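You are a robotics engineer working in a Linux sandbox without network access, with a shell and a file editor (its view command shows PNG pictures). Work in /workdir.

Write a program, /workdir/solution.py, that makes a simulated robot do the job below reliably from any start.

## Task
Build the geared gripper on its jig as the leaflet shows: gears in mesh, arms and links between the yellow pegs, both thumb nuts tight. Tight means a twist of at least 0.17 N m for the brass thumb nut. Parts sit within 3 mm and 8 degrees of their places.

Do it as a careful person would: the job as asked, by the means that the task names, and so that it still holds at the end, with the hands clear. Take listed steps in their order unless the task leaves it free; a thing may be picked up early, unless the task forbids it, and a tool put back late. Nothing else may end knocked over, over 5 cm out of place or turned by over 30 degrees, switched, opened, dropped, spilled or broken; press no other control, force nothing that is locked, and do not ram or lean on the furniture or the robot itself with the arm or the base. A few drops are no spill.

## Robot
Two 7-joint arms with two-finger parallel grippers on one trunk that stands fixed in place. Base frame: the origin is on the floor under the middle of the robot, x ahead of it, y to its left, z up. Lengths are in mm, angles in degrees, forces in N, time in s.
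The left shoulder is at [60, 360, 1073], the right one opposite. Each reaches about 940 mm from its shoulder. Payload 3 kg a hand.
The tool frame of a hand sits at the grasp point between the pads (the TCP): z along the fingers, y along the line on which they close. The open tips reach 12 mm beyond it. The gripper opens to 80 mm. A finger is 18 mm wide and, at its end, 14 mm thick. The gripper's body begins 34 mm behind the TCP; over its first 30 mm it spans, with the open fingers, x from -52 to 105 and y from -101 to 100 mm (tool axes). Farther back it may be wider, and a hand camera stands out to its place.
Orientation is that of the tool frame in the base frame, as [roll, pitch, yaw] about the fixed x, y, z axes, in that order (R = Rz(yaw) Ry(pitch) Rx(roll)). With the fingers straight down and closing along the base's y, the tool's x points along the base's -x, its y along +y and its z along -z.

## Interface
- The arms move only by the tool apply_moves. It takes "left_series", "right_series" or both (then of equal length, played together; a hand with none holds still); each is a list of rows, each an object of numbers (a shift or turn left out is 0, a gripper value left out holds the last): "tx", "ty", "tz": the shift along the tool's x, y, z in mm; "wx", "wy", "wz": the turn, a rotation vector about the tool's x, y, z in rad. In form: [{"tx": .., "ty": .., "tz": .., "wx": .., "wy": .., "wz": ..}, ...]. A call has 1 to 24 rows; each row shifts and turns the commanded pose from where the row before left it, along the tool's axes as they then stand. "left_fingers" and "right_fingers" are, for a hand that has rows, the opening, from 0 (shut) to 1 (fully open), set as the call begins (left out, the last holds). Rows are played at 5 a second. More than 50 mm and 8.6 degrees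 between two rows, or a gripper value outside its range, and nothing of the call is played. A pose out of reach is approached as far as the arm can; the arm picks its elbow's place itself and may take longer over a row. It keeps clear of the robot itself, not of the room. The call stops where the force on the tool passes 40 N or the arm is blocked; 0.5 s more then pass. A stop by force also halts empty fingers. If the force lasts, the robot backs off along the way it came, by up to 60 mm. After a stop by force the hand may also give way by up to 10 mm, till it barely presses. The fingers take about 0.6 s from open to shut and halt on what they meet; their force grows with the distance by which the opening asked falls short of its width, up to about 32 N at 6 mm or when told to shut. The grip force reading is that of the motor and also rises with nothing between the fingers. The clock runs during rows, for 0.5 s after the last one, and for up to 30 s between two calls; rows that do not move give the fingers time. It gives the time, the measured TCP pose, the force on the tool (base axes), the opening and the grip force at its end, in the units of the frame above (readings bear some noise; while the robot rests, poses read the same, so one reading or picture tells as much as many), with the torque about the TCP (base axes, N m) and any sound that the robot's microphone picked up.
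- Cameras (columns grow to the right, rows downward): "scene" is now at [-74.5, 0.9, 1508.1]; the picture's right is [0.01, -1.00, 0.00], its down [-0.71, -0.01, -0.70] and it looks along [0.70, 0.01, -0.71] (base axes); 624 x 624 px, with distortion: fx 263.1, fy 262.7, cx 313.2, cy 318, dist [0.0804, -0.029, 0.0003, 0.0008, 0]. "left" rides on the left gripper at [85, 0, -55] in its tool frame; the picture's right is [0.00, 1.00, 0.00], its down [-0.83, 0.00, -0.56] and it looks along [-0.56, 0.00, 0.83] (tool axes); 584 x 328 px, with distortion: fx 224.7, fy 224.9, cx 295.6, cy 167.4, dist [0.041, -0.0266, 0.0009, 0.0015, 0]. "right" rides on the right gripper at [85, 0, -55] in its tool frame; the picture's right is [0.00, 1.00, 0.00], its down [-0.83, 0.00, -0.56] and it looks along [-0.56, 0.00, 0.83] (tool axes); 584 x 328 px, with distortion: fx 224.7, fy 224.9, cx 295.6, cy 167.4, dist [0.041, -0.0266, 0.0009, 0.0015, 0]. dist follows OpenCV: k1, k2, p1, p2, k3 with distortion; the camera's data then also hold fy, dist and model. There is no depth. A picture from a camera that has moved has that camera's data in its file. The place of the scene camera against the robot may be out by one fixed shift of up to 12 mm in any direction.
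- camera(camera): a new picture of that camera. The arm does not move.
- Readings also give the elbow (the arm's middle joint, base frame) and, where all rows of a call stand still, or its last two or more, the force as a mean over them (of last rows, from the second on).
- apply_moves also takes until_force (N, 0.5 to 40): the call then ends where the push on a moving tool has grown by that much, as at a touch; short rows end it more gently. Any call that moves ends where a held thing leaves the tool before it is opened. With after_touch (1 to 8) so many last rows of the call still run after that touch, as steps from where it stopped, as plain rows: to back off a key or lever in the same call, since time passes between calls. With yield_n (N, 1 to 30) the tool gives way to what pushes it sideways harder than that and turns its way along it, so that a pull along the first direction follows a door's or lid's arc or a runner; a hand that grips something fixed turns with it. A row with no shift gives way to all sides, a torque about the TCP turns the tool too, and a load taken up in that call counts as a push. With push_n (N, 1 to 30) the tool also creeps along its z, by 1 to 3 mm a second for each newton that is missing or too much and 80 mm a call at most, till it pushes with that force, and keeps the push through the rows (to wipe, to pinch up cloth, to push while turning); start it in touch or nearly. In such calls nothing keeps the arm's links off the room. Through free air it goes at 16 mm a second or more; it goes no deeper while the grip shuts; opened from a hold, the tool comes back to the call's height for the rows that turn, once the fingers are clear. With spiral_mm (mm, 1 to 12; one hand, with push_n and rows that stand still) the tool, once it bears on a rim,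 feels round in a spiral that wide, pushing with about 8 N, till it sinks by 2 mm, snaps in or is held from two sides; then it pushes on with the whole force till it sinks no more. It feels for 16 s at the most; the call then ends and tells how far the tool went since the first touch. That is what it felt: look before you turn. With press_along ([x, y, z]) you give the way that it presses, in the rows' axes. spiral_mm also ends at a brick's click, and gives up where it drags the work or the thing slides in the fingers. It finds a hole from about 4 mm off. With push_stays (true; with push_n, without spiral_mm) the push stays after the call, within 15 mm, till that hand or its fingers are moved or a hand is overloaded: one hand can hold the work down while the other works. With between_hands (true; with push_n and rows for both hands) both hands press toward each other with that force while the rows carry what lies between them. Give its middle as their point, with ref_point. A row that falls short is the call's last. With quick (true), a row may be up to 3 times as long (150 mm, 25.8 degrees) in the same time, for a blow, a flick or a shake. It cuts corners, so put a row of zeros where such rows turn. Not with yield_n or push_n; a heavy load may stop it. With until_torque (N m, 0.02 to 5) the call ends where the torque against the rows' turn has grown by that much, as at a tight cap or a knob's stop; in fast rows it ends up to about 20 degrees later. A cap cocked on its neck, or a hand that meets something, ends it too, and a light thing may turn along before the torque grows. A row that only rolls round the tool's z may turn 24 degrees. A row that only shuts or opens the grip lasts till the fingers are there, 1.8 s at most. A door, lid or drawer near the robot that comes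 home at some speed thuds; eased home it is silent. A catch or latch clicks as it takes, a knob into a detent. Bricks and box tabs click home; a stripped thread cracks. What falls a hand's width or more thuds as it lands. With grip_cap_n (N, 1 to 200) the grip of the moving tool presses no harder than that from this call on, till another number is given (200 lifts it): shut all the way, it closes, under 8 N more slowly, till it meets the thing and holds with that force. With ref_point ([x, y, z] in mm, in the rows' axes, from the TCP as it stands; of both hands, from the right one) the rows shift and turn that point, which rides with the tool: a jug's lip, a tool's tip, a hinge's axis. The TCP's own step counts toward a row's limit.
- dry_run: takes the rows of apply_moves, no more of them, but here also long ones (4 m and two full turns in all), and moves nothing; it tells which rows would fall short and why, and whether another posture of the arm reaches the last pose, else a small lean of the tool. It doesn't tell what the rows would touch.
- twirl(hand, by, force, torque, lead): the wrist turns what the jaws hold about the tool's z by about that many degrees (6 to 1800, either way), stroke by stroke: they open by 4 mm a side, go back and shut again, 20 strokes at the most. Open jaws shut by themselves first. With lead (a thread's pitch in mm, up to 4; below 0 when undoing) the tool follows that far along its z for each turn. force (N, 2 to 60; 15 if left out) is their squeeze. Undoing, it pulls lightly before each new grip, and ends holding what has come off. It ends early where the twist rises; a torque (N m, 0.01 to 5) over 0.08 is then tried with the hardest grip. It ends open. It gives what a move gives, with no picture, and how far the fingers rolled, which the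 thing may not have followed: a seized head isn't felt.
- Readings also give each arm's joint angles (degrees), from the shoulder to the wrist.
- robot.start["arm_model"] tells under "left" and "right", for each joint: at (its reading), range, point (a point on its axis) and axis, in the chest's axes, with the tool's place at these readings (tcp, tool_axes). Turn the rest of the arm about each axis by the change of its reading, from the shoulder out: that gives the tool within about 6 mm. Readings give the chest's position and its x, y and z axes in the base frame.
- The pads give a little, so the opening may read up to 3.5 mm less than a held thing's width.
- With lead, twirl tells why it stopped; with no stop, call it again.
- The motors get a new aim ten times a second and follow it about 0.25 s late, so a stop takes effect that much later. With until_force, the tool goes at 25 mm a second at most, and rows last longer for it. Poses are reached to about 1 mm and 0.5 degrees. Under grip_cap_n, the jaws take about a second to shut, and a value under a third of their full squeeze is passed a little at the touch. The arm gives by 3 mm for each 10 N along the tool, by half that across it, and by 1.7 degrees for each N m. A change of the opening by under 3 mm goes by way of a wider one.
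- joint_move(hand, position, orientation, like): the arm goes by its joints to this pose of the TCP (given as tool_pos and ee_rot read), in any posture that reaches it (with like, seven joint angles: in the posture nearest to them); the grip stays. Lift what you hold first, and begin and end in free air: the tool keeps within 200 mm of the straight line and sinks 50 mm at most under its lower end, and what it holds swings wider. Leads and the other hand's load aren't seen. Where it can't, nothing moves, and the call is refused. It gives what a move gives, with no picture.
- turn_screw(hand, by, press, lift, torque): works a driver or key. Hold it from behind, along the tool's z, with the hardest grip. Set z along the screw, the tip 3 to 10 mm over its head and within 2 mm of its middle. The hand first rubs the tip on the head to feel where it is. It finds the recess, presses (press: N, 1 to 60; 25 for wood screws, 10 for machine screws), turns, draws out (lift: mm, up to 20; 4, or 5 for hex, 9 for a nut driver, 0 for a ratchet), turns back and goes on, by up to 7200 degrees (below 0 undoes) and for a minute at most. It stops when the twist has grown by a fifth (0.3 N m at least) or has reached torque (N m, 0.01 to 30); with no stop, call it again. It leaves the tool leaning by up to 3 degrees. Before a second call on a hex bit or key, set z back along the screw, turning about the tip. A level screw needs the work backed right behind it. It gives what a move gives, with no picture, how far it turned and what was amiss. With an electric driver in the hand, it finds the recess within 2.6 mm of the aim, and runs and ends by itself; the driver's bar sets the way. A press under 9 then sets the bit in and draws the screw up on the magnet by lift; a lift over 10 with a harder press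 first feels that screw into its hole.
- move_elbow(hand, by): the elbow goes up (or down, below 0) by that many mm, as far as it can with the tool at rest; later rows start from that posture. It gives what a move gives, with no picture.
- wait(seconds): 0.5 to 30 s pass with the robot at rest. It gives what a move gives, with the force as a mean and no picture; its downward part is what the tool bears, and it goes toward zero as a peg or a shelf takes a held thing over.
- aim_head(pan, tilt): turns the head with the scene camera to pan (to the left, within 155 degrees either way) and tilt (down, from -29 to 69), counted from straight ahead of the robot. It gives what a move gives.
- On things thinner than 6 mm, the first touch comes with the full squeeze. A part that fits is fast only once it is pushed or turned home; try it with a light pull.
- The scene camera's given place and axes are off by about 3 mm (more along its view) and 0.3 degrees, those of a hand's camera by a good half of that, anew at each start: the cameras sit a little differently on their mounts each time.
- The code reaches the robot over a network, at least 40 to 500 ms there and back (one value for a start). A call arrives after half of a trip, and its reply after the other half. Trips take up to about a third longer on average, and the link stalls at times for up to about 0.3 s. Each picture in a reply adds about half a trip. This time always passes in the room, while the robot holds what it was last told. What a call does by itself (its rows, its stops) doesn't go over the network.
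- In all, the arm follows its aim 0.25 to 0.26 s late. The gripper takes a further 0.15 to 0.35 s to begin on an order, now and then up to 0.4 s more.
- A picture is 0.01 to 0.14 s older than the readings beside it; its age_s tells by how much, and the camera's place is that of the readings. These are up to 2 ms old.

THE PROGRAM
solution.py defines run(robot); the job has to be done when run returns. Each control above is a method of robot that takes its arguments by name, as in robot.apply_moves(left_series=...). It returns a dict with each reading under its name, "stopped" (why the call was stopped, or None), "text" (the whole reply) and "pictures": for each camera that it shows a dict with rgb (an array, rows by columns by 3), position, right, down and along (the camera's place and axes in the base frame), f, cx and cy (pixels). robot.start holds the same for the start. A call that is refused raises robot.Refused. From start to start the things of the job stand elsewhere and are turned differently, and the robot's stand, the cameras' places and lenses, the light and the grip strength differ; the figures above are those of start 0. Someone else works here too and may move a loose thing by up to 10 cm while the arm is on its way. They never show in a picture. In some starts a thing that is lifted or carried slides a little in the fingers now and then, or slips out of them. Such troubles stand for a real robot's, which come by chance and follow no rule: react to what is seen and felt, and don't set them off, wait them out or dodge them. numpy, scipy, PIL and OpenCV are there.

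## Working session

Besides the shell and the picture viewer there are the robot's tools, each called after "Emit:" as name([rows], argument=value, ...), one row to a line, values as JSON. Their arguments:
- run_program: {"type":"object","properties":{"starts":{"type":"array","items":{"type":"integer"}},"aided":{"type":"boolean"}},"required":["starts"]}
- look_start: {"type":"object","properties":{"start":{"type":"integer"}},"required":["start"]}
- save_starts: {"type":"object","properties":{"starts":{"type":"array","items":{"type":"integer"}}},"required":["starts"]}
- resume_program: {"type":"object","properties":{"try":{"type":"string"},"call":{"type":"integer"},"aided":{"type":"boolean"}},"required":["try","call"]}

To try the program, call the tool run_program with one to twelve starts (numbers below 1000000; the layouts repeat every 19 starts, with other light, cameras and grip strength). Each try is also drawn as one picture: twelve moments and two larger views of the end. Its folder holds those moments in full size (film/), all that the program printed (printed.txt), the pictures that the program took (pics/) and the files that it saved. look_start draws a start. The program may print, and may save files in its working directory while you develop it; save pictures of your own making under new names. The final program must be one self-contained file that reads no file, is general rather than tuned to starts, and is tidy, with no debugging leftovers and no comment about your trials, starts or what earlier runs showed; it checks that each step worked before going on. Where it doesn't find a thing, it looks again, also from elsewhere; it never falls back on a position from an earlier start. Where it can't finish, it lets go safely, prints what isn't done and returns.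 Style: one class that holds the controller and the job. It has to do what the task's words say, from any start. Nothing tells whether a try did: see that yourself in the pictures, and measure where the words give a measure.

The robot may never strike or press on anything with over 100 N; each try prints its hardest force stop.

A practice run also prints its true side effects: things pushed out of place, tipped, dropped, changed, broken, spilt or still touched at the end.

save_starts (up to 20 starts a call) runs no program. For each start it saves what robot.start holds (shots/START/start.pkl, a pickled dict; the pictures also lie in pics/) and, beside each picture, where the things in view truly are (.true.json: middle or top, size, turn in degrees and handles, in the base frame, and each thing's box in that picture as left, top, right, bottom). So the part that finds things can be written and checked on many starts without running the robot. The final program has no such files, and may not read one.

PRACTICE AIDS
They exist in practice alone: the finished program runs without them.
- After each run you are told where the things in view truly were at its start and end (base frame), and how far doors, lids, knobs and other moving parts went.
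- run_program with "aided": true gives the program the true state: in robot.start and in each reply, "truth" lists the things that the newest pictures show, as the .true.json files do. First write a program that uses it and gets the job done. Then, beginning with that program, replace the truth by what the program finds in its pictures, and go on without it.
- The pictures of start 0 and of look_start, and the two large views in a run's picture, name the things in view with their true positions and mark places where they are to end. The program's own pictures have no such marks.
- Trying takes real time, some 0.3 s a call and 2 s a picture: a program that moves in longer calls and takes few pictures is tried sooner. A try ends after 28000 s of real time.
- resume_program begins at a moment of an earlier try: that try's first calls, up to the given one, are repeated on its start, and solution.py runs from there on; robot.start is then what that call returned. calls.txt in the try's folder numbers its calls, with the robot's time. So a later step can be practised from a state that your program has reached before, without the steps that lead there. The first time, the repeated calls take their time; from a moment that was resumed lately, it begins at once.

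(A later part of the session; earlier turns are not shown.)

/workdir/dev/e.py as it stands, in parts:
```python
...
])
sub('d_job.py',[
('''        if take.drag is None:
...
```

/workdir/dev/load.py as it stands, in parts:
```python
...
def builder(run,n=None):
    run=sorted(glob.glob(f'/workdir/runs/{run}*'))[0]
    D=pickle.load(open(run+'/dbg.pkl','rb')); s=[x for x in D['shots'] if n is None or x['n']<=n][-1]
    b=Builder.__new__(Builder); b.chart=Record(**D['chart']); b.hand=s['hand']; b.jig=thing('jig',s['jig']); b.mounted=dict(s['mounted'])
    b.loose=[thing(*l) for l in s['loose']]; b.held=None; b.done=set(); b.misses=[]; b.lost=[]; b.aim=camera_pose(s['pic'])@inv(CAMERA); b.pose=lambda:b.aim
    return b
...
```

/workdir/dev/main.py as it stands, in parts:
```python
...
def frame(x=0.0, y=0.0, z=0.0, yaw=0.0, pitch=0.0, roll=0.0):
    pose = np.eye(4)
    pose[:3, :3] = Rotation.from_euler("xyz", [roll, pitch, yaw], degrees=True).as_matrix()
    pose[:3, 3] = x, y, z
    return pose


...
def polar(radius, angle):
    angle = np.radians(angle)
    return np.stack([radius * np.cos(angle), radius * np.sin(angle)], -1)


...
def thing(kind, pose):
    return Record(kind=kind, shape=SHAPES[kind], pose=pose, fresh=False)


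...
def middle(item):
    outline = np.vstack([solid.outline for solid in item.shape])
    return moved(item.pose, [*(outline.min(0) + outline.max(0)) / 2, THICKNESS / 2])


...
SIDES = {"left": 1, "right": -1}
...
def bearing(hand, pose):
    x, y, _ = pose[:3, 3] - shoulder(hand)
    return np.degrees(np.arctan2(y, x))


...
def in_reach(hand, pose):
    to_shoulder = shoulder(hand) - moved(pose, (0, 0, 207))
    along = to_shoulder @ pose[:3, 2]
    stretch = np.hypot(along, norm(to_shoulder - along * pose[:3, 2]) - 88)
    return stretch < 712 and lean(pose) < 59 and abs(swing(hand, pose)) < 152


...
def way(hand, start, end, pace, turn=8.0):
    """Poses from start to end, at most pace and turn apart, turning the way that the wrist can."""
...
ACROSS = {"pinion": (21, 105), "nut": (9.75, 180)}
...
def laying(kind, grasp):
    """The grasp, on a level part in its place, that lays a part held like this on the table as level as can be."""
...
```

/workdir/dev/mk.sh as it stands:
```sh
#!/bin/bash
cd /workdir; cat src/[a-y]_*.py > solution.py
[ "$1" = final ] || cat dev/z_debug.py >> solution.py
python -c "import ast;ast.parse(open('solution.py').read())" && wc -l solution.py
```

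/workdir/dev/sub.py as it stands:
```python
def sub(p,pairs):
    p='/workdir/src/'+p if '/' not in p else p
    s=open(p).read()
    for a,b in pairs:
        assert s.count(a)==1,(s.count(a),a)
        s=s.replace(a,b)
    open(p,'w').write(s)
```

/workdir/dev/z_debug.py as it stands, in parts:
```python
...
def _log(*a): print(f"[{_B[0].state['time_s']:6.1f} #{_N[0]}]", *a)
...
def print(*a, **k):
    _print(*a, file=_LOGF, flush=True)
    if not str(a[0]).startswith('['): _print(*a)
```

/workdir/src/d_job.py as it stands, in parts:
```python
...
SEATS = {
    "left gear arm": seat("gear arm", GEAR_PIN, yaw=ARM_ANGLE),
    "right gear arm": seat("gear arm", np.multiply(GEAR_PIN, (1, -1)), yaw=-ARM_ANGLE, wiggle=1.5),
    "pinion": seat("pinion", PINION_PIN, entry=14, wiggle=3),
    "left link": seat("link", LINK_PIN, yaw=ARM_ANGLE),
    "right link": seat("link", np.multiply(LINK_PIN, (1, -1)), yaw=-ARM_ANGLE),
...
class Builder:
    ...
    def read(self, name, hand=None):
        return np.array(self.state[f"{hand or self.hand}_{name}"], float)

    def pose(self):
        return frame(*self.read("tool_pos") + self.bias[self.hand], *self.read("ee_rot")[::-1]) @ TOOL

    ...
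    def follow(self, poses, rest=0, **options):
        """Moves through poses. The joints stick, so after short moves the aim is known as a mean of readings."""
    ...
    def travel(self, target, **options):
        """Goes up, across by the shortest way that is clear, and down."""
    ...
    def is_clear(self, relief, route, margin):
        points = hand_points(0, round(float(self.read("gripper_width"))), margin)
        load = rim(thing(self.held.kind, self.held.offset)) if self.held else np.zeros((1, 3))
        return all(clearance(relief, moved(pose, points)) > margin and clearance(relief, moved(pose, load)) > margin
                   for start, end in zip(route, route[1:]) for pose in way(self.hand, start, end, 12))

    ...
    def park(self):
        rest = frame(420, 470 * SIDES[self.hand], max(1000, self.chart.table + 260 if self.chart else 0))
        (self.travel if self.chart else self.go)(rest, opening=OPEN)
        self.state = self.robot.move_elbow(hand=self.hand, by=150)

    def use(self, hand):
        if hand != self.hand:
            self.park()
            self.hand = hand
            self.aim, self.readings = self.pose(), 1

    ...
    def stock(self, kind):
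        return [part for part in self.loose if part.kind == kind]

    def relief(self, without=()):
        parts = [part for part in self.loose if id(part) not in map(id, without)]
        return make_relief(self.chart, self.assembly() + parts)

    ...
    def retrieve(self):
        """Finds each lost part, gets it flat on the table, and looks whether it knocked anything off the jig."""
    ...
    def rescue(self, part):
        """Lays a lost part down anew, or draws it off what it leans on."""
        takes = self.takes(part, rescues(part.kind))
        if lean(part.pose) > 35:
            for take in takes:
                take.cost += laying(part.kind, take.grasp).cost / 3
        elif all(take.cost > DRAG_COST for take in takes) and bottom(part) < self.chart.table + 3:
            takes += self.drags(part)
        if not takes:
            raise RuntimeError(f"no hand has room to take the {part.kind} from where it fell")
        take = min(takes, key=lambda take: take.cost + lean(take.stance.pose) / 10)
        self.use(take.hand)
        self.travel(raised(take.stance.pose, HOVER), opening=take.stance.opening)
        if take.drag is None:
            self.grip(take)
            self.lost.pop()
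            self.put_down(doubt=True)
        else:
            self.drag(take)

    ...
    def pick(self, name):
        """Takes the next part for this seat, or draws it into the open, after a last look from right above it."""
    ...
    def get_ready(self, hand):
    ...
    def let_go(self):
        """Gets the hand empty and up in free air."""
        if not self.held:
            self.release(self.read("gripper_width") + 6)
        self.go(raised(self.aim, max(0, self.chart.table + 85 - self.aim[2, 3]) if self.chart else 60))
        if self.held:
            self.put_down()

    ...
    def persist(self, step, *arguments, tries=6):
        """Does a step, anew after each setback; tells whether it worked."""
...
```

```bash
cd /workdir/dev; cat e3.py; cat sc3.py; cat sc4.py; cat sc.sh; cat z_debug.py; cat pl.py
```

```text
from st import *
def vec(p): return np.r_[p[:3, 3], Rotation.from_matrix(p[:3, :3]).as_euler('xyz', degrees=True)[::-1]].round(0).tolist()
def one(a):
    kind,P=a; b=builder('026_start19',540); b.setbacks=0; P=P.copy(); P[2,3]+=b.chart.table-bottom(thing(kind,P)); part=thing(kind,P); b.lost=[part]; out=[]
    b.use=lambda h:setattr(b,'hand',h); b.travel=lambda *a,**k:None
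    def grip(t):
        out.append(f'GRIP {t.hand} c{t.cost:.0f} w{t.grasp.width} g{vec(t.grasp.pose)} at {vec(t.stance.pose)} lift {t.stance.lift:.1f} o{t.stance.opening:.0f}')
        b.held=Record(kind=kind,width=t.grasp.width,grasp=t.grasp,offset=inv(t.stance.pose)@P if 0 else inv(t.grasp.pose))
    def put(**k):
        h=b.held; g=grasp_at(inv(h.offset),h.grasp.width); s=b.free_spot(h,b.hand,g,()) or b.free_spot(h,b.hand,laying(kind,g),(),52) or b.free_spot(h,b.hand,laying(kind,g),())
        out.append('NO SPOT' if not s else f'lay lean {lean(s.pose@h.offset):.0f} drop {bottom(thing(kind,s.pose@h.offset))-b.chart.table:.0f} hand {vec(s.pose)}')
    b.grip=grip; b.put_down=put; b.drag=lambda t:out.append(f'DRAG {t.hand} c{t.cost:.0f} at {vec(t.stance.pose)} by {t.drag[:2,3].round()}')
    t0=time.time()
    try: b.rescue(part)
    except RuntimeError as e: out.append('FAIL')
    return f'{kind} lean {lean(part.pose):.0f} {time.time()-t0:.0f}s '+' '.join(out)
C=[(k,frame(x,y,0,yaw,0,roll)@frame(yaw=7)) for k,roll in (('nut',180),('nut',90),('nut',35),('pinion',114),('pinion',90)) for x,y,yaw in ((698,145,0),(600,-50,90),(620,-50,200),(780,40,270),(700,-200,140))]
for s in Pool(2).imap(one,C): print(s,flush=True)
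def _drop(b,name,rng):
    """carries the held part toward its seat and lets it fall on the way"""
    held=b.held; start=b.pose()
    goal=frame(*b.seat(name)[:3,3],0)@frame(yaw=heading(b.seat(name)))@inv(held.offset)
    goal=frame(*goal[:2,3],b.chart.table+70,heading(start)); top=raised(start,b.chart.table+70-start[2,3])
    if not b.is_clear(b.relief(),[top,goal],1): top,goal=raised(top,25),raised(goal,25)
    if not b.is_clear(b.relief(),[top,goal],1): goal=frame(-50)@goal
    b.go(top); poses=way(b.hand,top,goal,25); k=int(rng.integers(max(0,len(poses)-5),len(poses)))
    if k: b.follow(poses[:k+1])
    b.held=None
    more=poses[k:k+3]
    b.follow(more if len(more)>1 else more*2,opening=held.width+7)
    b.lost.append(thing(held.kind,b.pose()@held.offset))
def scenario(b):
    rng=np.random.default_rng(int(abs(b.read('tool_pos')).sum()*10)); b.use('left')
    for h in SIDES: b.get_ready(h)
    bring=Builder.bring_over; count={}
    def dropping(self,name):
        count[name]=count.get(name,0)+1
        if count[name]<={"cover":2,"front nut":1,"rear nut":1,"right jaw":1}.get(name,0):
            _drop(self,name,rng); _log('DROP',name); raise RuntimeError('dropped '+name)
        return bring(self,name)
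    Builder.bring_over=dropping
    for n in SEATS:
        if not b.persist(b.place,n,tries=7): break
    b.let_go(); b.park(); print('done',len(b.done))
def _drop(b,name,rng):
    """carries the held part toward its seat and lets it fall on the way"""
    held=b.held; start=b.pose()
    goal=frame(*b.seat(name)[:3,3],0)@frame(yaw=heading(b.seat(name)))@inv(held.offset)
    goal=frame(*goal[:2,3],b.chart.table+70,heading(start)); top=raised(start,b.chart.table+70-start[2,3])
    if not b.is_clear(b.relief(),[top,goal],1): top,goal=raised(top,25),raised(goal,25)
    if not b.is_clear(b.relief(),[top,goal],1): goal=frame(-50)@goal
    b.go(top); poses=way(b.hand,top,goal,25); k=int(rng.integers(max(0,len(poses)-5),len(poses)))
    if k: b.follow(poses[:k+1])
    b.held=None
    more=poses[k:k+3]
    b.follow(more if len(more)>1 else more*2,opening=held.width+7)
    b.lost.append(thing(held.kind,b.pose()@held.offset))
def scenario(b):
    rng=np.random.default_rng(int(abs(b.read('tool_pos')).sum()*10)); b.use('left')
    for h in SIDES: b.get_ready(h)
    bring=Builder.bring_over; count={}
    def dropping(self,name):
        count[name]=count.get(name,0)+1
        if count[name]<={"cover":3,"left jaw":2,"right jaw":2}.get(name,0):
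            _drop(self,name,rng); _log('DROP',name); raise RuntimeError('dropped '+name)
        return bring(self,name)
    Builder.bring_over=dropping
    for n in list(SEATS)[:8]:
        if not b.persist(b.place,n,tries=6):
            print('GAVE UP',n); b.persist(b.let_go); b.lost=[]
    b.let_go(); b.park(); print('done',len(b.done))
#!/bin/bash
# sc.sh scenario.py : solution.py runs scenario(builder) instead of the job
/workdir/dev/mk.sh; cat /workdir/dev/$1 >> /workdir/solution.py; echo "def _run(spy): scenario(Builder(spy))" >> /workdir/solution.py


# ======== development tracing ========
import traceback, time as _time, pickle as _pk
np.set_printoptions(precision=2, suppress=True, linewidth=200)
def _vec(p):
    return np.r_[p[:3, 3], Rotation.from_matrix(p[:3, :3]).as_euler('xyz', degrees=True)[::-1]].round(2).tolist()
_B = [None]; _N = [0]; _FITLOG = [False]
def _log(*a): print(f"[{_B[0].state['time_s']:6.1f} #{_N[0]}]", *a)
def _wrap(name, before=None, after=None, fitlog=False):
    old = getattr(Builder, name)
    def new(self, *a, **k):
        _B[0] = self
        if before: before(self, *a, **k)
        keep = _FITLOG[0]; _FITLOG[0] = name if fitlog else False
        try: r = old(self, *a, **k)
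        finally: _FITLOG[0] = keep
        if after: after(self, r, *a, **k)
        return r
    setattr(Builder, name, new)
_fit = fit
def fit(views, things, *a, **k):
    r = _fit(views, things, *a, **k)
    if _FITLOG[0]: _log('   fit', _FITLOG[0], things[0].kind, 'q %.2f' % r[1], _vec(inv(things[0].pose) @ r[0]))
    return r
def _truth(self, kind):
    n = {'link': 'straight link', 'pinion': 'drive pinion', 'cover': 'cover plate', 'nut': 'brass thumb nut', 'jig': 'gripper jig'}.get(kind, kind)
    return [(t['centre'], t['yaw'], t['tilt']) for t in getattr(self, 'truth', []) if t['name'] == n]
class _Spy:
    def __init__(s, r): s.r = r; s.start = r.start; s.Refused = r.Refused
    def __getattr__(s, n):
        def call(**k):
            _N[0] += 1; o = getattr(s.r, n)(**k)
            if n == 'camera':
                if 'truth' in o: _B[0].truth = o['truth']
                b = _B[0]
                _SHOTS.append(dict(n=_N[0], hand=b.hand, pic={k: v for k, v in o['pictures'][b.hand].items() if k != 'rgb'}, truth=o.get('truth'), cor=b.correction[b.hand], width=float(b.read('gripper_width')),
                                   jig=None if b.jig is None else b.jig.pose.copy(), mounted=dict(b.mounted), loose=[(p.kind, p.pose) for p in b.loose], held=(b.held.kind, getattr(b.held, 'offset', None)) if b.held else None))
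            else:
                h = _B[0].hand
                extra = [l for l in o['text'].split('\n') if l.strip() and not l.startswith(('stops so far', 'left_', 'right_', 'chest', 'head', 'time', 'truth')) and 'allow a turn' not in l]
                if o['stopped'] or extra: _log('   reply', 'TOUCH' if 'as much as was asked' in str(o['stopped']) else 'TORQUE' if 'torque grew' in str(o['stopped']) else o['stopped'], [e[:160] for e in extra if e[:30] not in str(o['stopped']) and str(o['stopped'])[:30] not in e], o[h + '_tool_pos'], 'F', o[h + '_force'], 'T', o[h + '_wrist_torque'])
            return o
        return call
_SHOTS = []
_wrap('__init__')
_wrap('look')
_wrap('feel_height', after=lambda s, r: _log('jig', _vec(s.jig.pose)))
_wrap('calibrate', after=lambda s, r: _log('cal', s.hand, _vec(s.correction[s.hand]), 'jig', _vec(s.jig.pose)))
_wrap('scan', after=lambda s, r, anew=None: _log('scan', s.hand, ' '.join(f"{p.kind}{'*' * int(p.fresh)}({middle(p)[0]:.0f},{middle(p)[1]:.0f},{heading(p.pose):.0f})" for p in s.loose)))
_wrap('plan', after=lambda s, r, name: _log('plan', name, r.part.kind, r.hand, 'grasp', _vec(r.grasp.pose), 'at', _vec(r.stance.pose), 'cost %.1f' % r.cost, 'open', r.stance.opening, 'direct' if r.onward is None else 'VIA TABLE' if r.drag is None else 'DRAG'))
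_wrap('measure_hold', after=lambda s, r, *a: _log('held', s.held.kind, s.held.width, _vec(s.held.offset), 'ref', _vec(s.held.reference)), fitlog=True)
_wrap('check_hold', after=lambda s, r, *a: _log('hold', 'SLID' if s.held.offset is not s.held.first else 'same', _vec(s.held.offset), _truth(s, s.held.kind)), fitlog=True)
_wrap('locate_jig', fitlog=True)
_wrap('bring_over', after=lambda s, r, name: _log('over', name, 'err', ((s.pose() @ s.held.offset)[:2, 3] - s.seat(name)[:2, 3]), 'lift %.1f' % r.lift, 'open', r.opening))
_wrap('release', before=lambda s, o: _log('release', _vec(s.pose()), 'F', s.read('force'), 'w', s.read('gripper_width')))
_wrap('verify', after=lambda s, r, name: _log('verified', name, _vec(inv(SEATS[name].pose) @ s.mounted[name])))
_wrap('inspect', fitlog=True, after=lambda s, r: _log('inspected', list(r)))
_wrap('drag', before=lambda s, t: _log('drag', t.part.kind, _vec(t.drag)))
_wrap('turn', after=lambda s, r, *a, **k: _log('turn %.2f' % s.turns[a[0]], 'z %.1f' % s.pose()[2, 3], 'F', s.read('force'), 'T', s.read('wrist_torque')))
_wrap('travel', after=lambda s, r, *a, **k: _log('   joints', s.hand, _vec(s.pose())[:4], s.read('joint angles').tolist(), 'elbow', s.read('elbow').round().tolist()))
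_wrap('park', after=lambda s, r: _log('   parked', s.hand, s.read('joint angles').tolist(), s.read('tool_pos').tolist()))
_wrap('hunt', before=lambda s, k, p: _log('HUNT', k, p.round().tolist()), after=lambda s, r, k, p: _log('HUNTED', k, r and _vec(r.pose), r and middle(r).round(), sorted(_truth(s, k), key=lambda t: norm(np.array(t[0][:2]) - p[:2]))[:1]))
_wrap('grip', before=lambda s, t: _log('grip', t.hand, t.part.kind, 'grasp', _vec(t.grasp.pose), 'at', _vec(t.stance.pose), 'open', t.stance.opening) if s.lost else None)
_wrap('put_down', before=lambda s, *a, **k: _log('put down'))
_wrap('recover', before=lambda s, *a: _log('RECOVER'))
_run = run
def run(robot):
    t0 = _time.process_time()
    try: _run(_Spy(robot))
    except Exception: traceback.print_exc(file=__import__('sys').stdout)
    b = _B[0]; _log('cpu', _time.process_time() - t0)
    _pk.dump(dict(shots=_SHOTS, chart=b.chart and vars(b.chart)), open('dbg.pkl', 'wb'))
_print = print; _LOGF = open('log.txt', 'w')
def print(*a, **k):
    _print(*a, file=_LOGF, flush=True)
    if not str(a[0]).startswith('['): _print(*a)
from load import *
import json,copy
NAMES=('gear arm','straight link','left jaw','right jaw','drive pinion','cover plate','brass thumb nut')
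def layout(i):
    th={}
    for c in ['scene','left','right']:
        for t in json.load(open(f'/workdir/shots/{i}/pics/000_{c}.true.json'))['things']: th[(t['name'],tuple(t['centre']))]=t
    T=list(th.values()); g=lambda n:[t['centre'] for t in T if t['name']==n]
    J=g('gripper jig')[0][:2] if g('gripper jig') else np.add(g('ink pad')[0][:2],(67,440))
    return np.array(J,float),[tpose(t) for t in T if t['name'] in NAMES]
B0=builder('015_start9'); rechart(B0,'015_start9'); J0=np.array([667.,40])
def make(J,parts):
    b=Builder.__new__(Builder); d=J-J0; b.chart=copy.deepcopy(B0.chart); b.chart.ground=b.chart.ground+d; b.chart.jig=b.chart.jig+(*d,0); b.chart.table=740.
    b.jig=thing('jig',frame(J[0]-35,J[1],757.8)); b.mounted={}; b.loose=parts; b.held=None; b.misses=[]; b.lost=[]; b.hand='right'; b.aim=frame(*J,900); b.pose=lambda:b.aim; b.seek=lambda k:None
    return b
def sim(b):
    out=[]
    for name in SEATS:
        if not any(p.kind==SEATS[name].kind for p in b.loose): b.mounted[name]=SEATS[name].pose; out.append('?'); continue
        tag=''
        for k in range(5):
            t0=time.process_time()
            try: take=b.plan(name)
            except RuntimeError as e:
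                P=[p for p in b.loose if p.kind==SEATS[name].kind]
                tag+=f'FAIL[{e} {[(middle(p)[:2].round().tolist(),round(heading(p.pose))) for p in P]}]'; b.loose.remove(P[0]); break
            dt=time.process_time()-t0
            if dt>8: tag+='(%.0fs)'%dt
            b.hand=take.hand; b.aim=take.stance.pose; b.loose=[p for p in b.loose if p is not take.part]
            tag+=take.hand[0]+'%.0f'%take.cost
            if take.onward is not None:
                d=inv(take.part.pose@take.grasp.pose)@take.stance.pose; e=Rotation.from_matrix(take.stance.pose[:3,:3]).as_euler('xyz',degrees=True)
                tag+='{%s w%.0f o%.0f p%.0f r%.0f}'%(take.part.kind,take.grasp.width,take.stance.opening,e[1],e[0])
            if take.onward is None:
                if take.part.kind=='nut': tag+='s%d'%len(b.strokes(name))
                break
            if take.drag is not None:
                b.loose.append(thing(take.part.kind,take.drag@take.part.pose)); tag+='DRAG%s'%take.drag[:2,3].round(); continue
            sp=b.free_spot(take.part,take.hand,take.grasp,take.onward) or b.free_spot(take.part,take.hand,take.grasp,())
            if not sp: tag+='NOSPOT'; break
            b.loose.append(thing(take.part.kind,sp.pose@inv(take.grasp.pose))); tag+='>'
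        else: tag+='LOOP'
        b.mounted[name]=SEATS[name].pose; out.append(tag)
    return out
if __name__=='__main__':
    from multiprocessing import Pool
    def one(i):
        J,P=layout(i); return f'{i} {J} '+' '.join(sim(make(J,P)))
    with Pool(2) as p:
        for r in p.imap(one,[int(a) for a in sys.argv[1:]] or range(19)): print(r,flush=True)
```

```bash
cd /workdir/dev; python - <<'E'
from sub import sub
sub('d_job.py',[("take.cost += laying(part.kind, take.grasp).cost / 3","take.cost += laying(part.kind, take.grasp).cost / (1 if part.kind in ACROSS else 3)")])
E
./mk.sh; time python e3.py 2>&1 | grep -v -i "gimbal\|as_euler"
```

```text
1832 solution.py
nut lean 180 2s GRIP right c116 w25.0 g[2.0, -0.0, -2.0, 180.0, 30.0, 180.0] at [696.0, 143.0, 758.0, 38.0, -30.0, -0.0] lift 7.7 o29 lay lean 100 drop 0 hand [703.0, -204.0, 759.0, -75.0, 50.0, 0.0]
nut lean 180 1s GRIP right c116 w25.0 g[2.0, -0.0, -2.0, 180.0, 30.0, 180.0] at [598.0, -51.0, 758.0, 23.0, -30.0, -0.0] lift 7.7 o29 lay lean 100 drop 0 hand [703.0, -204.0, 759.0, -75.0, 50.0, 0.0]
nut lean 180 0s FAIL
nut lean 180 1s GRIP left c116 w25.0 g[3.0, -0.0, -2.0, 180.0, 30.0, 180.0] at [778.0, 42.0, 758.0, -37.0, -30.0, -0.0] lift 7.7 o29 lay lean 100 drop 0 hand [672.0, -200.0, 759.0, -165.0, 50.0, 0.0]
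nut lean 180 1s GRIP right c116 w25.0 g[2.0, 0.0, -2.0, 180.0, 30.0, 180.0] at [698.0, -201.0, 758.0, 13.0, -30.0, 0.0] lift 7.7 o29 lay lean 100 drop 0 hand [703.0, -204.0, 759.0, -75.0, 50.0, 0.0]
  self.grip(take)
nut lean 90 2s GRIP right c24 w25.0 g[11.0, -1.0, 12.0, 0.0, 60.0, 0.0] at [697.0, 133.0, 764.0, 94.0, -30.0, -8.0] lift 6.5 o31 lay lean 10 drop 3 hand [705.0, -207.0, 758.0, -60.0, 50.0, 0.0]
nut lean 90 2s GRIP right c44 w25.0 g[5.0, 0.0, 10.0, 0.0, 90.0, -0.0] at [610.0, -51.0, 758.0, 180.0, 0.0, -7.0] lift 0.0 o37 lay lean 40 drop 2 hand [702.0, -198.0, 758.0, -60.0, 50.0, 0.0]
nut lean 90 0s FAIL
nut lean 90 1s GRIP right c22 w25.0 g[8.0, -0.0, 12.0, 0.0, 60.0, 0.0] at [768.0, 41.0, 761.0, 4.0, -30.0, -8.0] lift 3.9 o31 lay lean 10 drop 3 hand [704.0, -204.0, 758.0, -60.0, 50.0, 0.0]
nut lean 90 1s GRIP right c36 w25.0 g[-8.0, 0.0, 12.0, 0.0, -60.0, 0.0] at [708.0, -191.0, 761.0, 54.0, 30.0, 8.0] lift 3.9 o33 lay lean 30 drop 1 hand [698.0, -199.0, 759.0, 15.0, -30.0, 0.0]
nut lean 35 2s GRIP right c1 w25.0 g[2.0, 0.0, 14.0, 0.0, 30.0, 0.0] at [698.0, 139.0, 757.0, 96.0, -5.0, -4.0] lift 0.0 o37 lay lean 0 drop 3 hand [704.0, -199.0, 757.0, -15.0, 30.0, 0.0]
nut lean 35 3s GRIP right c4 w25.0 g[2.0, 0.0, 14.0, 0.0, 30.0, 0.0] at [606.0, -50.0, 757.0, -174.0, -5.0, -4.0] lift 0.0 o37 lay lean 0 drop 3 hand [704.0, -199.0, 757.0, -15.0, 30.0, 0.0]
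nut lean 35 0s FAIL
nut lean 35 1s GRIP right c5 w25.0 g[2.0, -0.0, 16.0, 0.0, 15.0, 0.0] at [773.0, 40.0, 758.0, 7.0, -20.0, -4.0] lift 1.4 o31 lay lean 0 drop 0 hand [702.0, -148.0, 756.0, 75.0, 15.0, 0.0]
nut lean 35 2s GRIP right c1 w25.0 g[-2.0, 0.0, 14.0, 0.0, -30.0, 0.0] at [704.0, -196.0, 757.0, 56.0, 5.0, 4.0] lift 0.0 o37 lay lean 0 drop 4 hand [699.0, -199.0, 759.0, 15.0, -30.0, 0.0]
pinion lean 114 1s GRIP left c47 w11.5 g[-8.0, -6.0, 20.0, 37.0, -75.0, 0.0] at [698.0, 123.0, 759.0, -90.0, 39.0, -1.0] lift 5.1 o24 lay lean 40 drop 0 hand [705.0, -198.0, 772.0, 0.0, -35.0, -0.0]
pinion lean 114 0s FAIL
pinion lean 114 0s FAIL
  self.grip(take)
pinion lean 114 1s GRIP right c45 w11.5 g[9.0, 7.0, 18.0, 0.0, 90.0, -37.0] at [759.0, 40.0, 762.0, -0.0, -24.0, 0.0] lift 7.6 o20 lay lean 35 drop 0 hand [700.0, -200.0, 771.0, -157.0, 55.0, -5.0]
pinion lean 114 1s GRIP right c59 w11.5 g[-6.0, -5.0, 20.0, 0.0, -90.0, 37.0] at [714.0, -184.0, 758.0, 50.0, 24.0, -0.0] lift 3.4 o24 lay lean 55 drop 0 hand [709.0, -196.0, 771.0, 13.0, -35.0, -5.0]
pinion lean 90 2s GRIP left c13 w11.5 g[-3.0, -2.0, 25.0, 38.0, -45.0, 0.0] at [698.0, 120.0, 760.0, -90.0, 45.0, -1.0] lift 0.0 o24 lay lean 10 drop 1 hand [702.0, -198.0, 769.0, -7.0, -35.0, 0.0]
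pinion lean 90 0s FAIL
pinion lean 90 0s FAIL
pinion lean 90 1s GRIP right c11 w11.5 g[8.0, 0.0, 24.0, 7.0, 60.0, -0.0] at [756.0, 41.0, 765.0, 8.0, -29.0, -17.0] lift 4.2 o20 lay lean 5 drop 0 hand [701.0, -205.0, 766.0, -82.0, 55.0, 0.0]
pinion lean 90 1s GRIP right c27 w11.5 g[-4.0, -3.0, 24.0, 38.0, -60.0, -0.0] at [715.0, -182.0, 762.0, 50.0, 30.0, -1.0] lift 0.9 o24 lay lean 25 drop 0 hand [705.0, -199.0, 771.0, -5.0, -35.0, -0.0]
real	0m13.877s
user	0m26.436s
sys	0m0.416s
```

```bash
cd /workdir/dev; python - <<'E' 2>&1 | tail -20
from st import *
b=builder('026_start19',540)
print(b.jig.pose[:3,3], [(p.kind,middle(p).round()) for p in b.loose])
r=b.relief()
np.set_printoptions(linewidth=250)
x0,y0=(np.array([560,-120])-r.origin).astype(int)
print((r.heights[y0:y0+120:6, x0:x0+130:6]-b.chart.table).round().astype(int))
E
time python pl.py
```

```text
[[ 0  0  0  0  0  0  0  0  0  0  0  0 18 18 18 18 18 18 18 18 18 18]
 [ 0  0  0  0  0  0  0  0  0  0  0  0 18 18 18 18 18 18 18 18 18 18]
 [ 0  0  0  0  0  0  0  0  0  0  0  0 18 18 18 18 18 18 18 18 18 18]
 [ 0  0  0  0  0  0  0  0  0  0  0  0 18 18 18 18 18 18 18 18 26 18]
 [ 0  0  0  0  0  0  0  0  0  0  0  0 18 18 18 18 18 18 18 26 26 18]
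 [ 0  0  0  0  0  0  0  0  0  0  0  0 18 18 26 26 18 26 26 26 26 26]
 [ 0  0  0  0  0  0  0  0  0  0  0  0 18 34 34 44 34 34 34 34 34 34]
 [ 0  0  0  0  0  0  0  0  0  0  0  0 18 34 44 44 34 34 34 34 36 34]
 [ 0  0  0  0  0  0  0  0  0  0  0  0 18 34 34 34 34 34 34 34 34 34]
 [ 0  0  0  0  0  0  0  0  0  0  0  0 18 34 34 34 34 34 34 34 34 34]
 [ 0  0  0  0  0  0  0  0  0  0  0  0 18 34 34 34 34 34 34 34 34 34]
 [ 0  0  0  0  0  0  0  0  0  0  0 18 18 34 34 34 34 34 34 34 34 34]
 [ 0  0  0  0  0  0  0  0  0  0  0 18 18 34 34 43 34 34 34 34 34 34]
 [ 0  0  0  0  0  0  0  0  0  0  0 18 18 34 34 43 34 34 34 34 34 34]
 [ 0  0  0  0  0  0  0  0  0  0  0 18 18 34 34 34 34 34 34 34 34 34]
 [ 0  0  0  0  0  0  0  0  0  0  0 18 18 34 34 34 34 34 34 34 34 34]
 [ 0  0  0  0  0  0  0  0  0  0  0 18 18 18 18 18 18 18 26 18 26 26]
 [ 0  0  0  0  0  0  0  0  0  0  0 18 18 18 18 18 18 18 18 26 18 26]
 [ 0  0  0  0  0  0  0  0  0  0  0 18 18 18 18 18 18 18 18 18 18 18]
 [ 0  0  0  0  0  0  0  0  0  0  0 18 18 18 18 18 18 18 18 18 18 18]]
0 [717. -60.] r3 l5 r2 r2 r2 r1 r7 l5 l1s29 l2s29
1 [667.  40.] r3 l4 l1 l2 r2 r1 r6{right jaw w13 o28 p0 r-10}>r1{right jaw w13 o25 p0 r-10}>r1 l5 l1s29 l4{nut w25 o60 p0 r0}>l1s29
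2 [667.  40.] r3 l4 r4 r2 r2 r2 r1{right jaw w13 o25 p0 r0}>r1 l2 l1s29 l4s29
3 [717. -60.] r3 r3 r6{pinion w12 o20 p-15 r-0}>r1 r2 r3 r1 r4{right jaw w13 o26 p0 r-5}>r11 l2 l1s29 l1s29
4 [767.  90.] l4 l1{gear arm w13 o25 p0 r0}>l3 r4 l2 l4{link w13 o19 p0 r0}>l5 r2{left jaw w13 o25 p0 r0}>l2 r5{right jaw w22 o34 p15 r-0}>l2 l8 l1s29 l10{nut w80 o80 p0 r0}DRAG[-101.  -27.]l1s29
5 [667. -10.] r3 l2{gear arm w45 o57 p0 r0}>l3 r5 r2 r2 r1 r9{right jaw w22 o56 p0 r5}>r1{right jaw w13 o25 p-5 r0}>r1 l2 l1s29 l31{nut w80 o80 p15 r-5}DRAG[-110.    0.]l1s29
6 [667. -10.] r3 l4 l1 l2 r5{link w13 o55 p0 r0}>r2 r1 r1{right jaw w13 o25 p0 r0}>r1 l2 l1s29 l2s29
7 [717. -10.] r3 l4 l1 l2 r2 r10{left jaw w80 o80 p0 r0}DRAG[14. 53.]r1 r1{right jaw w15 o27 p0 r0}>r1 l4 l1s29 l11{nut w25 o54 p15 r0}>l1s29
8 [667. -10.] r3 l4 l1 l2 l2 r2{left jaw w13 o25 p0 r0}>l2 r3{right jaw w22 o30 p0 r0}>r1 l4 l1s29 l1s29
9 [667.  40.] r3 l4 r12{pinion w12 o80 p0 r5}>r1 r2 r8{link w13 o17 p0 r0}>r2 r4{left jaw w22 o35 p0 r-5}>r1{left jaw w22 o34 p0 r-5}>r1 r1{right jaw w22 o34 p0 r0}>r1 l6 l1s29 l7{nut w25 o80 p0 r0}>l1s29
10 [717. -60.] r3 l5 r4 r2 r2 l2 r6 r4 l2s29 l1s29
11 [717. -10.] l4 l3 l1 l2 r5{link w13 o55 p0 r0}>r2 r1 r8 l4 l1s29 l1s29
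12 [667. -10.] r3 l4 r4{right jaw w13 o19 p0 r0}>r13{pinion w80 o80 p0 r0}DRAG[-70.   0.]r0 r2 r2 l2 r6 l2 l1s29 l1s29
13 [717. -60.] r3 l5 r2{pinion w12 o24 p0 r0}>r1 r2 r2 r1 r1{right jaw w13 o25 p0 r0}>r1 l11{cover w59 o80 p-15 r0}>l1 l1s29 l7{nut w25 o80 p0 r0}>l1s29
14 [667. -60.] r3 r3 l8 r2 r2 r1 r7 l2 l1s29 l7{nut w25 o37 p-15 r0}>l1s29
15 [667. -10.] r3 l4 l1 l2 l2 l1 r2{right jaw w13 o25 p0 r0}>r1 l2 l1s29 l1s29
16 [667. -60.] r3 r3 r8 r2 r2 r1 r5{right jaw w13 o25 p-15 r0}>r1 r2 l2s29 l4{nut w25 o37 p-15 r0}>l1s29
17 [667. -60.] r3 r3 r1 r2 r2 r1{left jaw w13 o25 p0 r0}>r1 r7 r1 l2s29 l1s29
18 [667. -10.] r3 l4 l1 l2 l2 r2{left jaw w13 o25 p0 r0}>r1 l6{right jaw w22 o36 p0 r10}>l1 l1 l1s29 l6{nut w25 o33 p15 r-0}>l1s29
real	0m36.531s
user	1m3.675s
sys	0m3.168s
```

```bash
cd /workdir/dev; cat > sc6.py <<'E'
def _fall(b,rng):
    """lets the held part fall near the jig"""
    held=b.held; J=middle(b.jig)
    for _ in range(30):
        goal=frame(J[0]+rng.uniform(-100,30),J[1]+rng.uniform(-90,90),b.chart.table+rng.uniform(65,85))
        goal=goal@frame(yaw=bearing(b.hand,goal)+rng.uniform(-40,40))@frame(pitch=rng.choice([0,0,-30,30]))
        if in_reach(b.hand,goal) and b.is_clear(b.relief(),[goal,goal],3): break
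    b.travel(goal); b.held=None
    poses=way(b.hand,goal,frame(*polar(40,rng.uniform(120,240)))@goal,20)
    b.follow(poses,opening=held.width+7)
    b.lost.append(thing(held.kind,b.pose()@held.offset))
def scenario(b):
    rng=np.random.default_rng(int(abs(b.read('tool_pos')).sum()*10)); b.use('left')
    for h in SIDES: b.get_ready(h)
    def trial(name):
        for _ in range(4):
            b.pick(name)
            if b.held: break
        _fall(b,rng); _log('DROP',name)
    def get(): b.retrieve()
    for name in ['front nut','pinion','front nut','front nut','pinion','front nut']:
        b.persist(trial,name,tries=3)
        ok=b.persist(get,tries=4)
        print('TRIAL',name,ok,len(b.stock(SEATS[name].kind)),'t',b.state['time_s'])
        b.lost=[]
    b.let_go(); b.park(); print('done',[(p.kind,middle(p).round().tolist()) for p in b.loose if p.kind in ('nut','pinion')])
E
./sc.sh sc6.py; (python v5.py > /tmp/v5.out 2>&1 &)
```

```text
1832 solution.py
```

Emit:
run_program(starts=[0,2,8], aided=true)

```text
start 0: the program ran to its end; ended at 1102 s after 511 calls; force stops 0; side effects: none; picture: runs/028_start0/film.png
truly, at the start (base frame, mm): gear arm middle [641.0, 86.0, 750.0], turned 166.0 degrees; straight link middle [609.0, -183.0, 750.0], turned -20.0 degrees; left jaw middle [750.0, -207.0, 751.0], turned -81.0 degrees; gear arm middle [631.0, 201.0, 750.0], turned -16.0 degrees; straight link middle [609.0, -244.0, 750.0], turned -12.0 degrees; right jaw middle [712.0, -296.0, 751.0], turned 105.0 degrees; drive pinion middle [617.0, -294.0, 753.0], turned 19.0 degrees; cover plate middle [771.0, 66.0, 744.0], turned -88.0 degrees; brass thumb nut middle [752.0, 198.0, 747.0], turned -175.0 degrees; brass thumb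 nut middle [789.0, 147.0, 747.0], turned 169.0 degrees; gripper jig middle [717.0, -60.0, 762.0], turned -90.0 degrees; ink pad middle [650.0, -500.0, 808.0], turned -90.0 degrees; blue lead middle [653.0, 345.0, 743.0]; gripper leaflet middle [888.0, -60.0, 889.0], turned -90.0 degrees; blue plug middle [742.0, 319.0, 746.0], turned -90.0 degrees; blue plug middle [742.0, 371.0, 746.0], turned -90.0 degrees
truly, at the end (base frame, mm): gear arm middle [641.0, 86.0, 750.0], turned 166.0 degrees; straight link middle [600.0, -204.0, 750.0], turned -26.0 degrees; left jaw middle [750.0, -207.0, 751.0], turned -81.0 degrees; gear arm middle [631.0, 201.0, 750.0], turned -16.0 degrees; straight link middle [609.0, -244.0, 750.0], turned -12.0 degrees; right jaw middle [712.0, -296.0, 751.0], turned 105.0 degrees; drive pinion middle [701.0, -148.0, 753.0], turned 121.0 degrees; cover plate middle [771.0, 66.0, 744.0], turned -88.0 degrees; brass thumb nut middle [820.0, 239.0, 753.0], turned 5.0 degrees; brass thumb nut middle [681.0, -188.0, 747.0], turned -18.0 degrees; ink pad middle [650.0, -500.0, 808.0], turned -90.0 degrees; red lead middle [654.0, 475.0, 743.0]; test card middle [630.0, -670.0, 800.0], turned -85.0 degrees; blue lead middle [653.0, 345.0, 743.0]; red plug middle [740.0, 449.0, 746.0], turned -90.0 degrees; red plug middle [740.0, 501.0, 746.0], turned -90.0 degrees
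solution.py:1769: UserWarning: Gimbal lock detected. Setting third angle to zero since it is not possible to uniquely determine all angles.
  if before: before(self, *a, **k)
the nut slipped out of the fingers
no hand has room to take the nut from where it fell
no hand has room to take the nut from where it fell
no hand has room to take the nut from where it fell
TRIAL front nut False 1 t 332.9
TRIAL pinion True 1 t 429.5
the nut slipped out of the fingers
TRIAL front nut True 1 t 713.7
TRIAL front nut True 1 t 799.3
TRIAL pinion True 1 t 897.6
the fingers met something beside the nut
the fingers met something beside the nut
the fingers met something beside the nut
the nut slipped out of the fingers
TRIAL front nut False 0 t 1089.6
done [('pinion', [701.0, -149.0, 744.0])]

start 2: the program ran to its end; ended at 1767 s after 837 calls; force stops 1, the hardest at 40 N; side effects: gr pinion on the floor; picture: runs/028_start2/film.png
truly, at the start (base frame, mm): gear arm middle [589.0, 175.0, 750.0], turned 64.0 degrees; straight link middle [671.0, -126.0, 750.0], turned -179.0 degrees; left jaw middle [724.0, -65.0, 751.0], turned -91.0 degrees; gear arm middle [575.0, 298.0, 750.0], turned -37.0 degrees; straight link middle [584.0, -84.0, 750.0], turned 1.0 degrees; right jaw middle [639.0, -194.0, 751.0], turned -73.0 degrees; drive pinion middle [741.0, -185.0, 753.0], turned 110.0 degrees; cover plate middle [701.0, 171.0, 744.0], turned -89.0 degrees; brass thumb nut middle [707.0, 240.0, 747.0], turned 179.0 degrees; brass thumb nut middle [752.0, 275.0, 747.0], turned 177.0 degrees; ink pad middle [600.0, -400.0, 808.0], turned -90.0 degrees; rubber stamp middle [760.0, -390.0, 839.0], turned -90.0 degrees; blue plug middle [692.0, 419.0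, 746.0], turned -90.0 degrees; blue lead middle [603.0, 445.0, 743.0]; blue plug middle [692.0, 471.0, 746.0], turned -90.0 degrees; gripper leaflet middle [838.0, 40.0, 889.0], turned -90.0 degrees
truly, at the end (base frame, mm): gear arm middle [588.0, 176.0, 750.0], turned 65.0 degrees; straight link middle [671.0, -126.0, 750.0], turned -179.0 degrees; left jaw middle [724.0, -65.0, 751.0], turned -91.0 degrees; gear arm middle [575.0, 298.0, 750.0], turned -37.0 degrees; straight link middle [584.0, -84.0, 750.0], turned 1.0 degrees; right jaw middle [639.0, -194.0, 751.0], turned -73.0 degrees; drive pinion middle [387.0, 98.0, 13.0], turned -143.0 degrees; cover plate middle [701.0, 171.0, 744.0], turned -89.0 degrees; brass thumb nut middle [676.0, 264.0, 747.0], turned -133.0 degrees; brass thumb nut middle [770.0, 283.0, 747.0], turned 121.0 degrees; ink pad middle [600.0, -400.0, 808.0], turned -90.0 degrees; test card middle [580.0, -570.0, 800.0], turned -85.0 degrees; blue lead middle [603.0, 445.0, 743.0]; red lead middle [604.0, 575.0, 743.0]; blue plug middle [692.0, 471.0, 746.0], turned -90.0 degrees; blue plug middle [692.0, 419.0, 746.0], turned -90.0 degrees
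TRIAL front nut True 2 t 189.2
TRIAL pinion True 1 t 236.3
the nut slipped out of the fingers
the nut slipped out of the fingers
TRIAL front nut True 1 t 440.8
the fingers met something beside the nut
TRIAL front nut True 2 t 643.2
TRIAL pinion True 0 t 728.9
the fingers shut to 12.2 mm on the nut
a part that fell does not come to lie flat
the fingers shut to 12.0 mm on the nut
TRIAL front nut True 2 t 1751.4
done [('nut', [769.0, 284.0, 744.0]), ('nut', [676.0, 264.0, 744.0])]

start 8: the program ran to its end; ended at 737 s after 372 calls; force stops 0; side effects: none; picture: runs/028_start8/film.png
truly, at the start (base frame, mm): gear arm middle [587.0, 96.0, 750.0], turned -2.0 degrees; straight link middle [619.0, -122.0, 750.0], turned 12.0 degrees; left jaw middle [716.0, -179.0, 751.0], turned 75.0 degrees; gear arm middle [608.0, 215.0, 750.0], turned 15.0 degrees; straight link middle [565.0, -204.0, 750.0], turned -27.0 degrees; right jaw middle [662.0, -263.0, 751.0], turned -72.0 degrees; drive pinion middle [541.0, -102.0, 753.0], turned 100.0 degrees; cover plate middle [715.0, 122.0, 744.0], turned -73.0 degrees; brass thumb nut middle [704.0, 215.0, 747.0], turned 16.0 degrees; brass thumb nut middle [764.0, 255.0, 747.0], turned -179.0 degrees; gripper leaflet middle [842.0, 9.0, 889.0], turned -91.0 degrees; gripper jig middle [667.0, -10.0, 762.0], turned -90.0 degrees; blue plug middle [692.0, 369.0, 746.0], turned -90.0 degrees; blue lead middle [603.0, 395.0, 743.0]; ink pad middle [600.0, -450.0, 808.0], turned -90.0 degrees; blue plug middle [692.0, 421.0, 746.0], turned -90.0 degrees
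truly, at the end (base frame, mm): gear arm middle [587.0, 96.0, 750.0], turned -2.0 degrees; straight link middle [619.0, -122.0, 750.0], turned 12.0 degrees; left jaw middle [716.0, -179.0, 751.0], turned 75.0 degrees; gear arm middle [609.0, 214.0, 750.0], turned 14.0 degrees; straight link middle [565.0, -204.0, 750.0], turned -27.0 degrees; right jaw middle [662.0, -263.0, 751.0], turned -72.0 degrees; drive pinion middle [531.0, -2.0, 753.0], turned 79.0 degrees; cover plate middle [715.0, 122.0, 744.0], turned -73.0 degrees; brass thumb nut middle [557.0, -52.0, 747.0], turned 44.0 degrees; brass thumb nut middle [764.0, 255.0, 747.0], turned -179.0 degrees; ink pad middle [600.0, -450.0, 808.0], turned -90.0 degrees; test card middle [580.0, -620.0, 800.0], turned -85.0 degrees; red lead middle [604.0, 525.0, 743.0]; blue lead middle [603.0, 395.0, 743.0]; red plug middle [690.0, 499.0, 746.0], turned -90.0 degrees; blue plug middle [692.0, 421.0, 746.0], turned -90.0 degrees
TRIAL front nut True 2 t 187.7
TRIAL pinion True 1 t 293.1
TRIAL front nut True 2 t 330.8
TRIAL front nut True 2 t 547.2
TRIAL pinion True 1 t 638.8
TRIAL front nut True 2 t 722.7
done [('nut', [764.0, 255.0, 744.0]), ('pinion', [531.0, -2.0, 744.0]), ('nut', [556.0, -52.0, 744.0])]
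```

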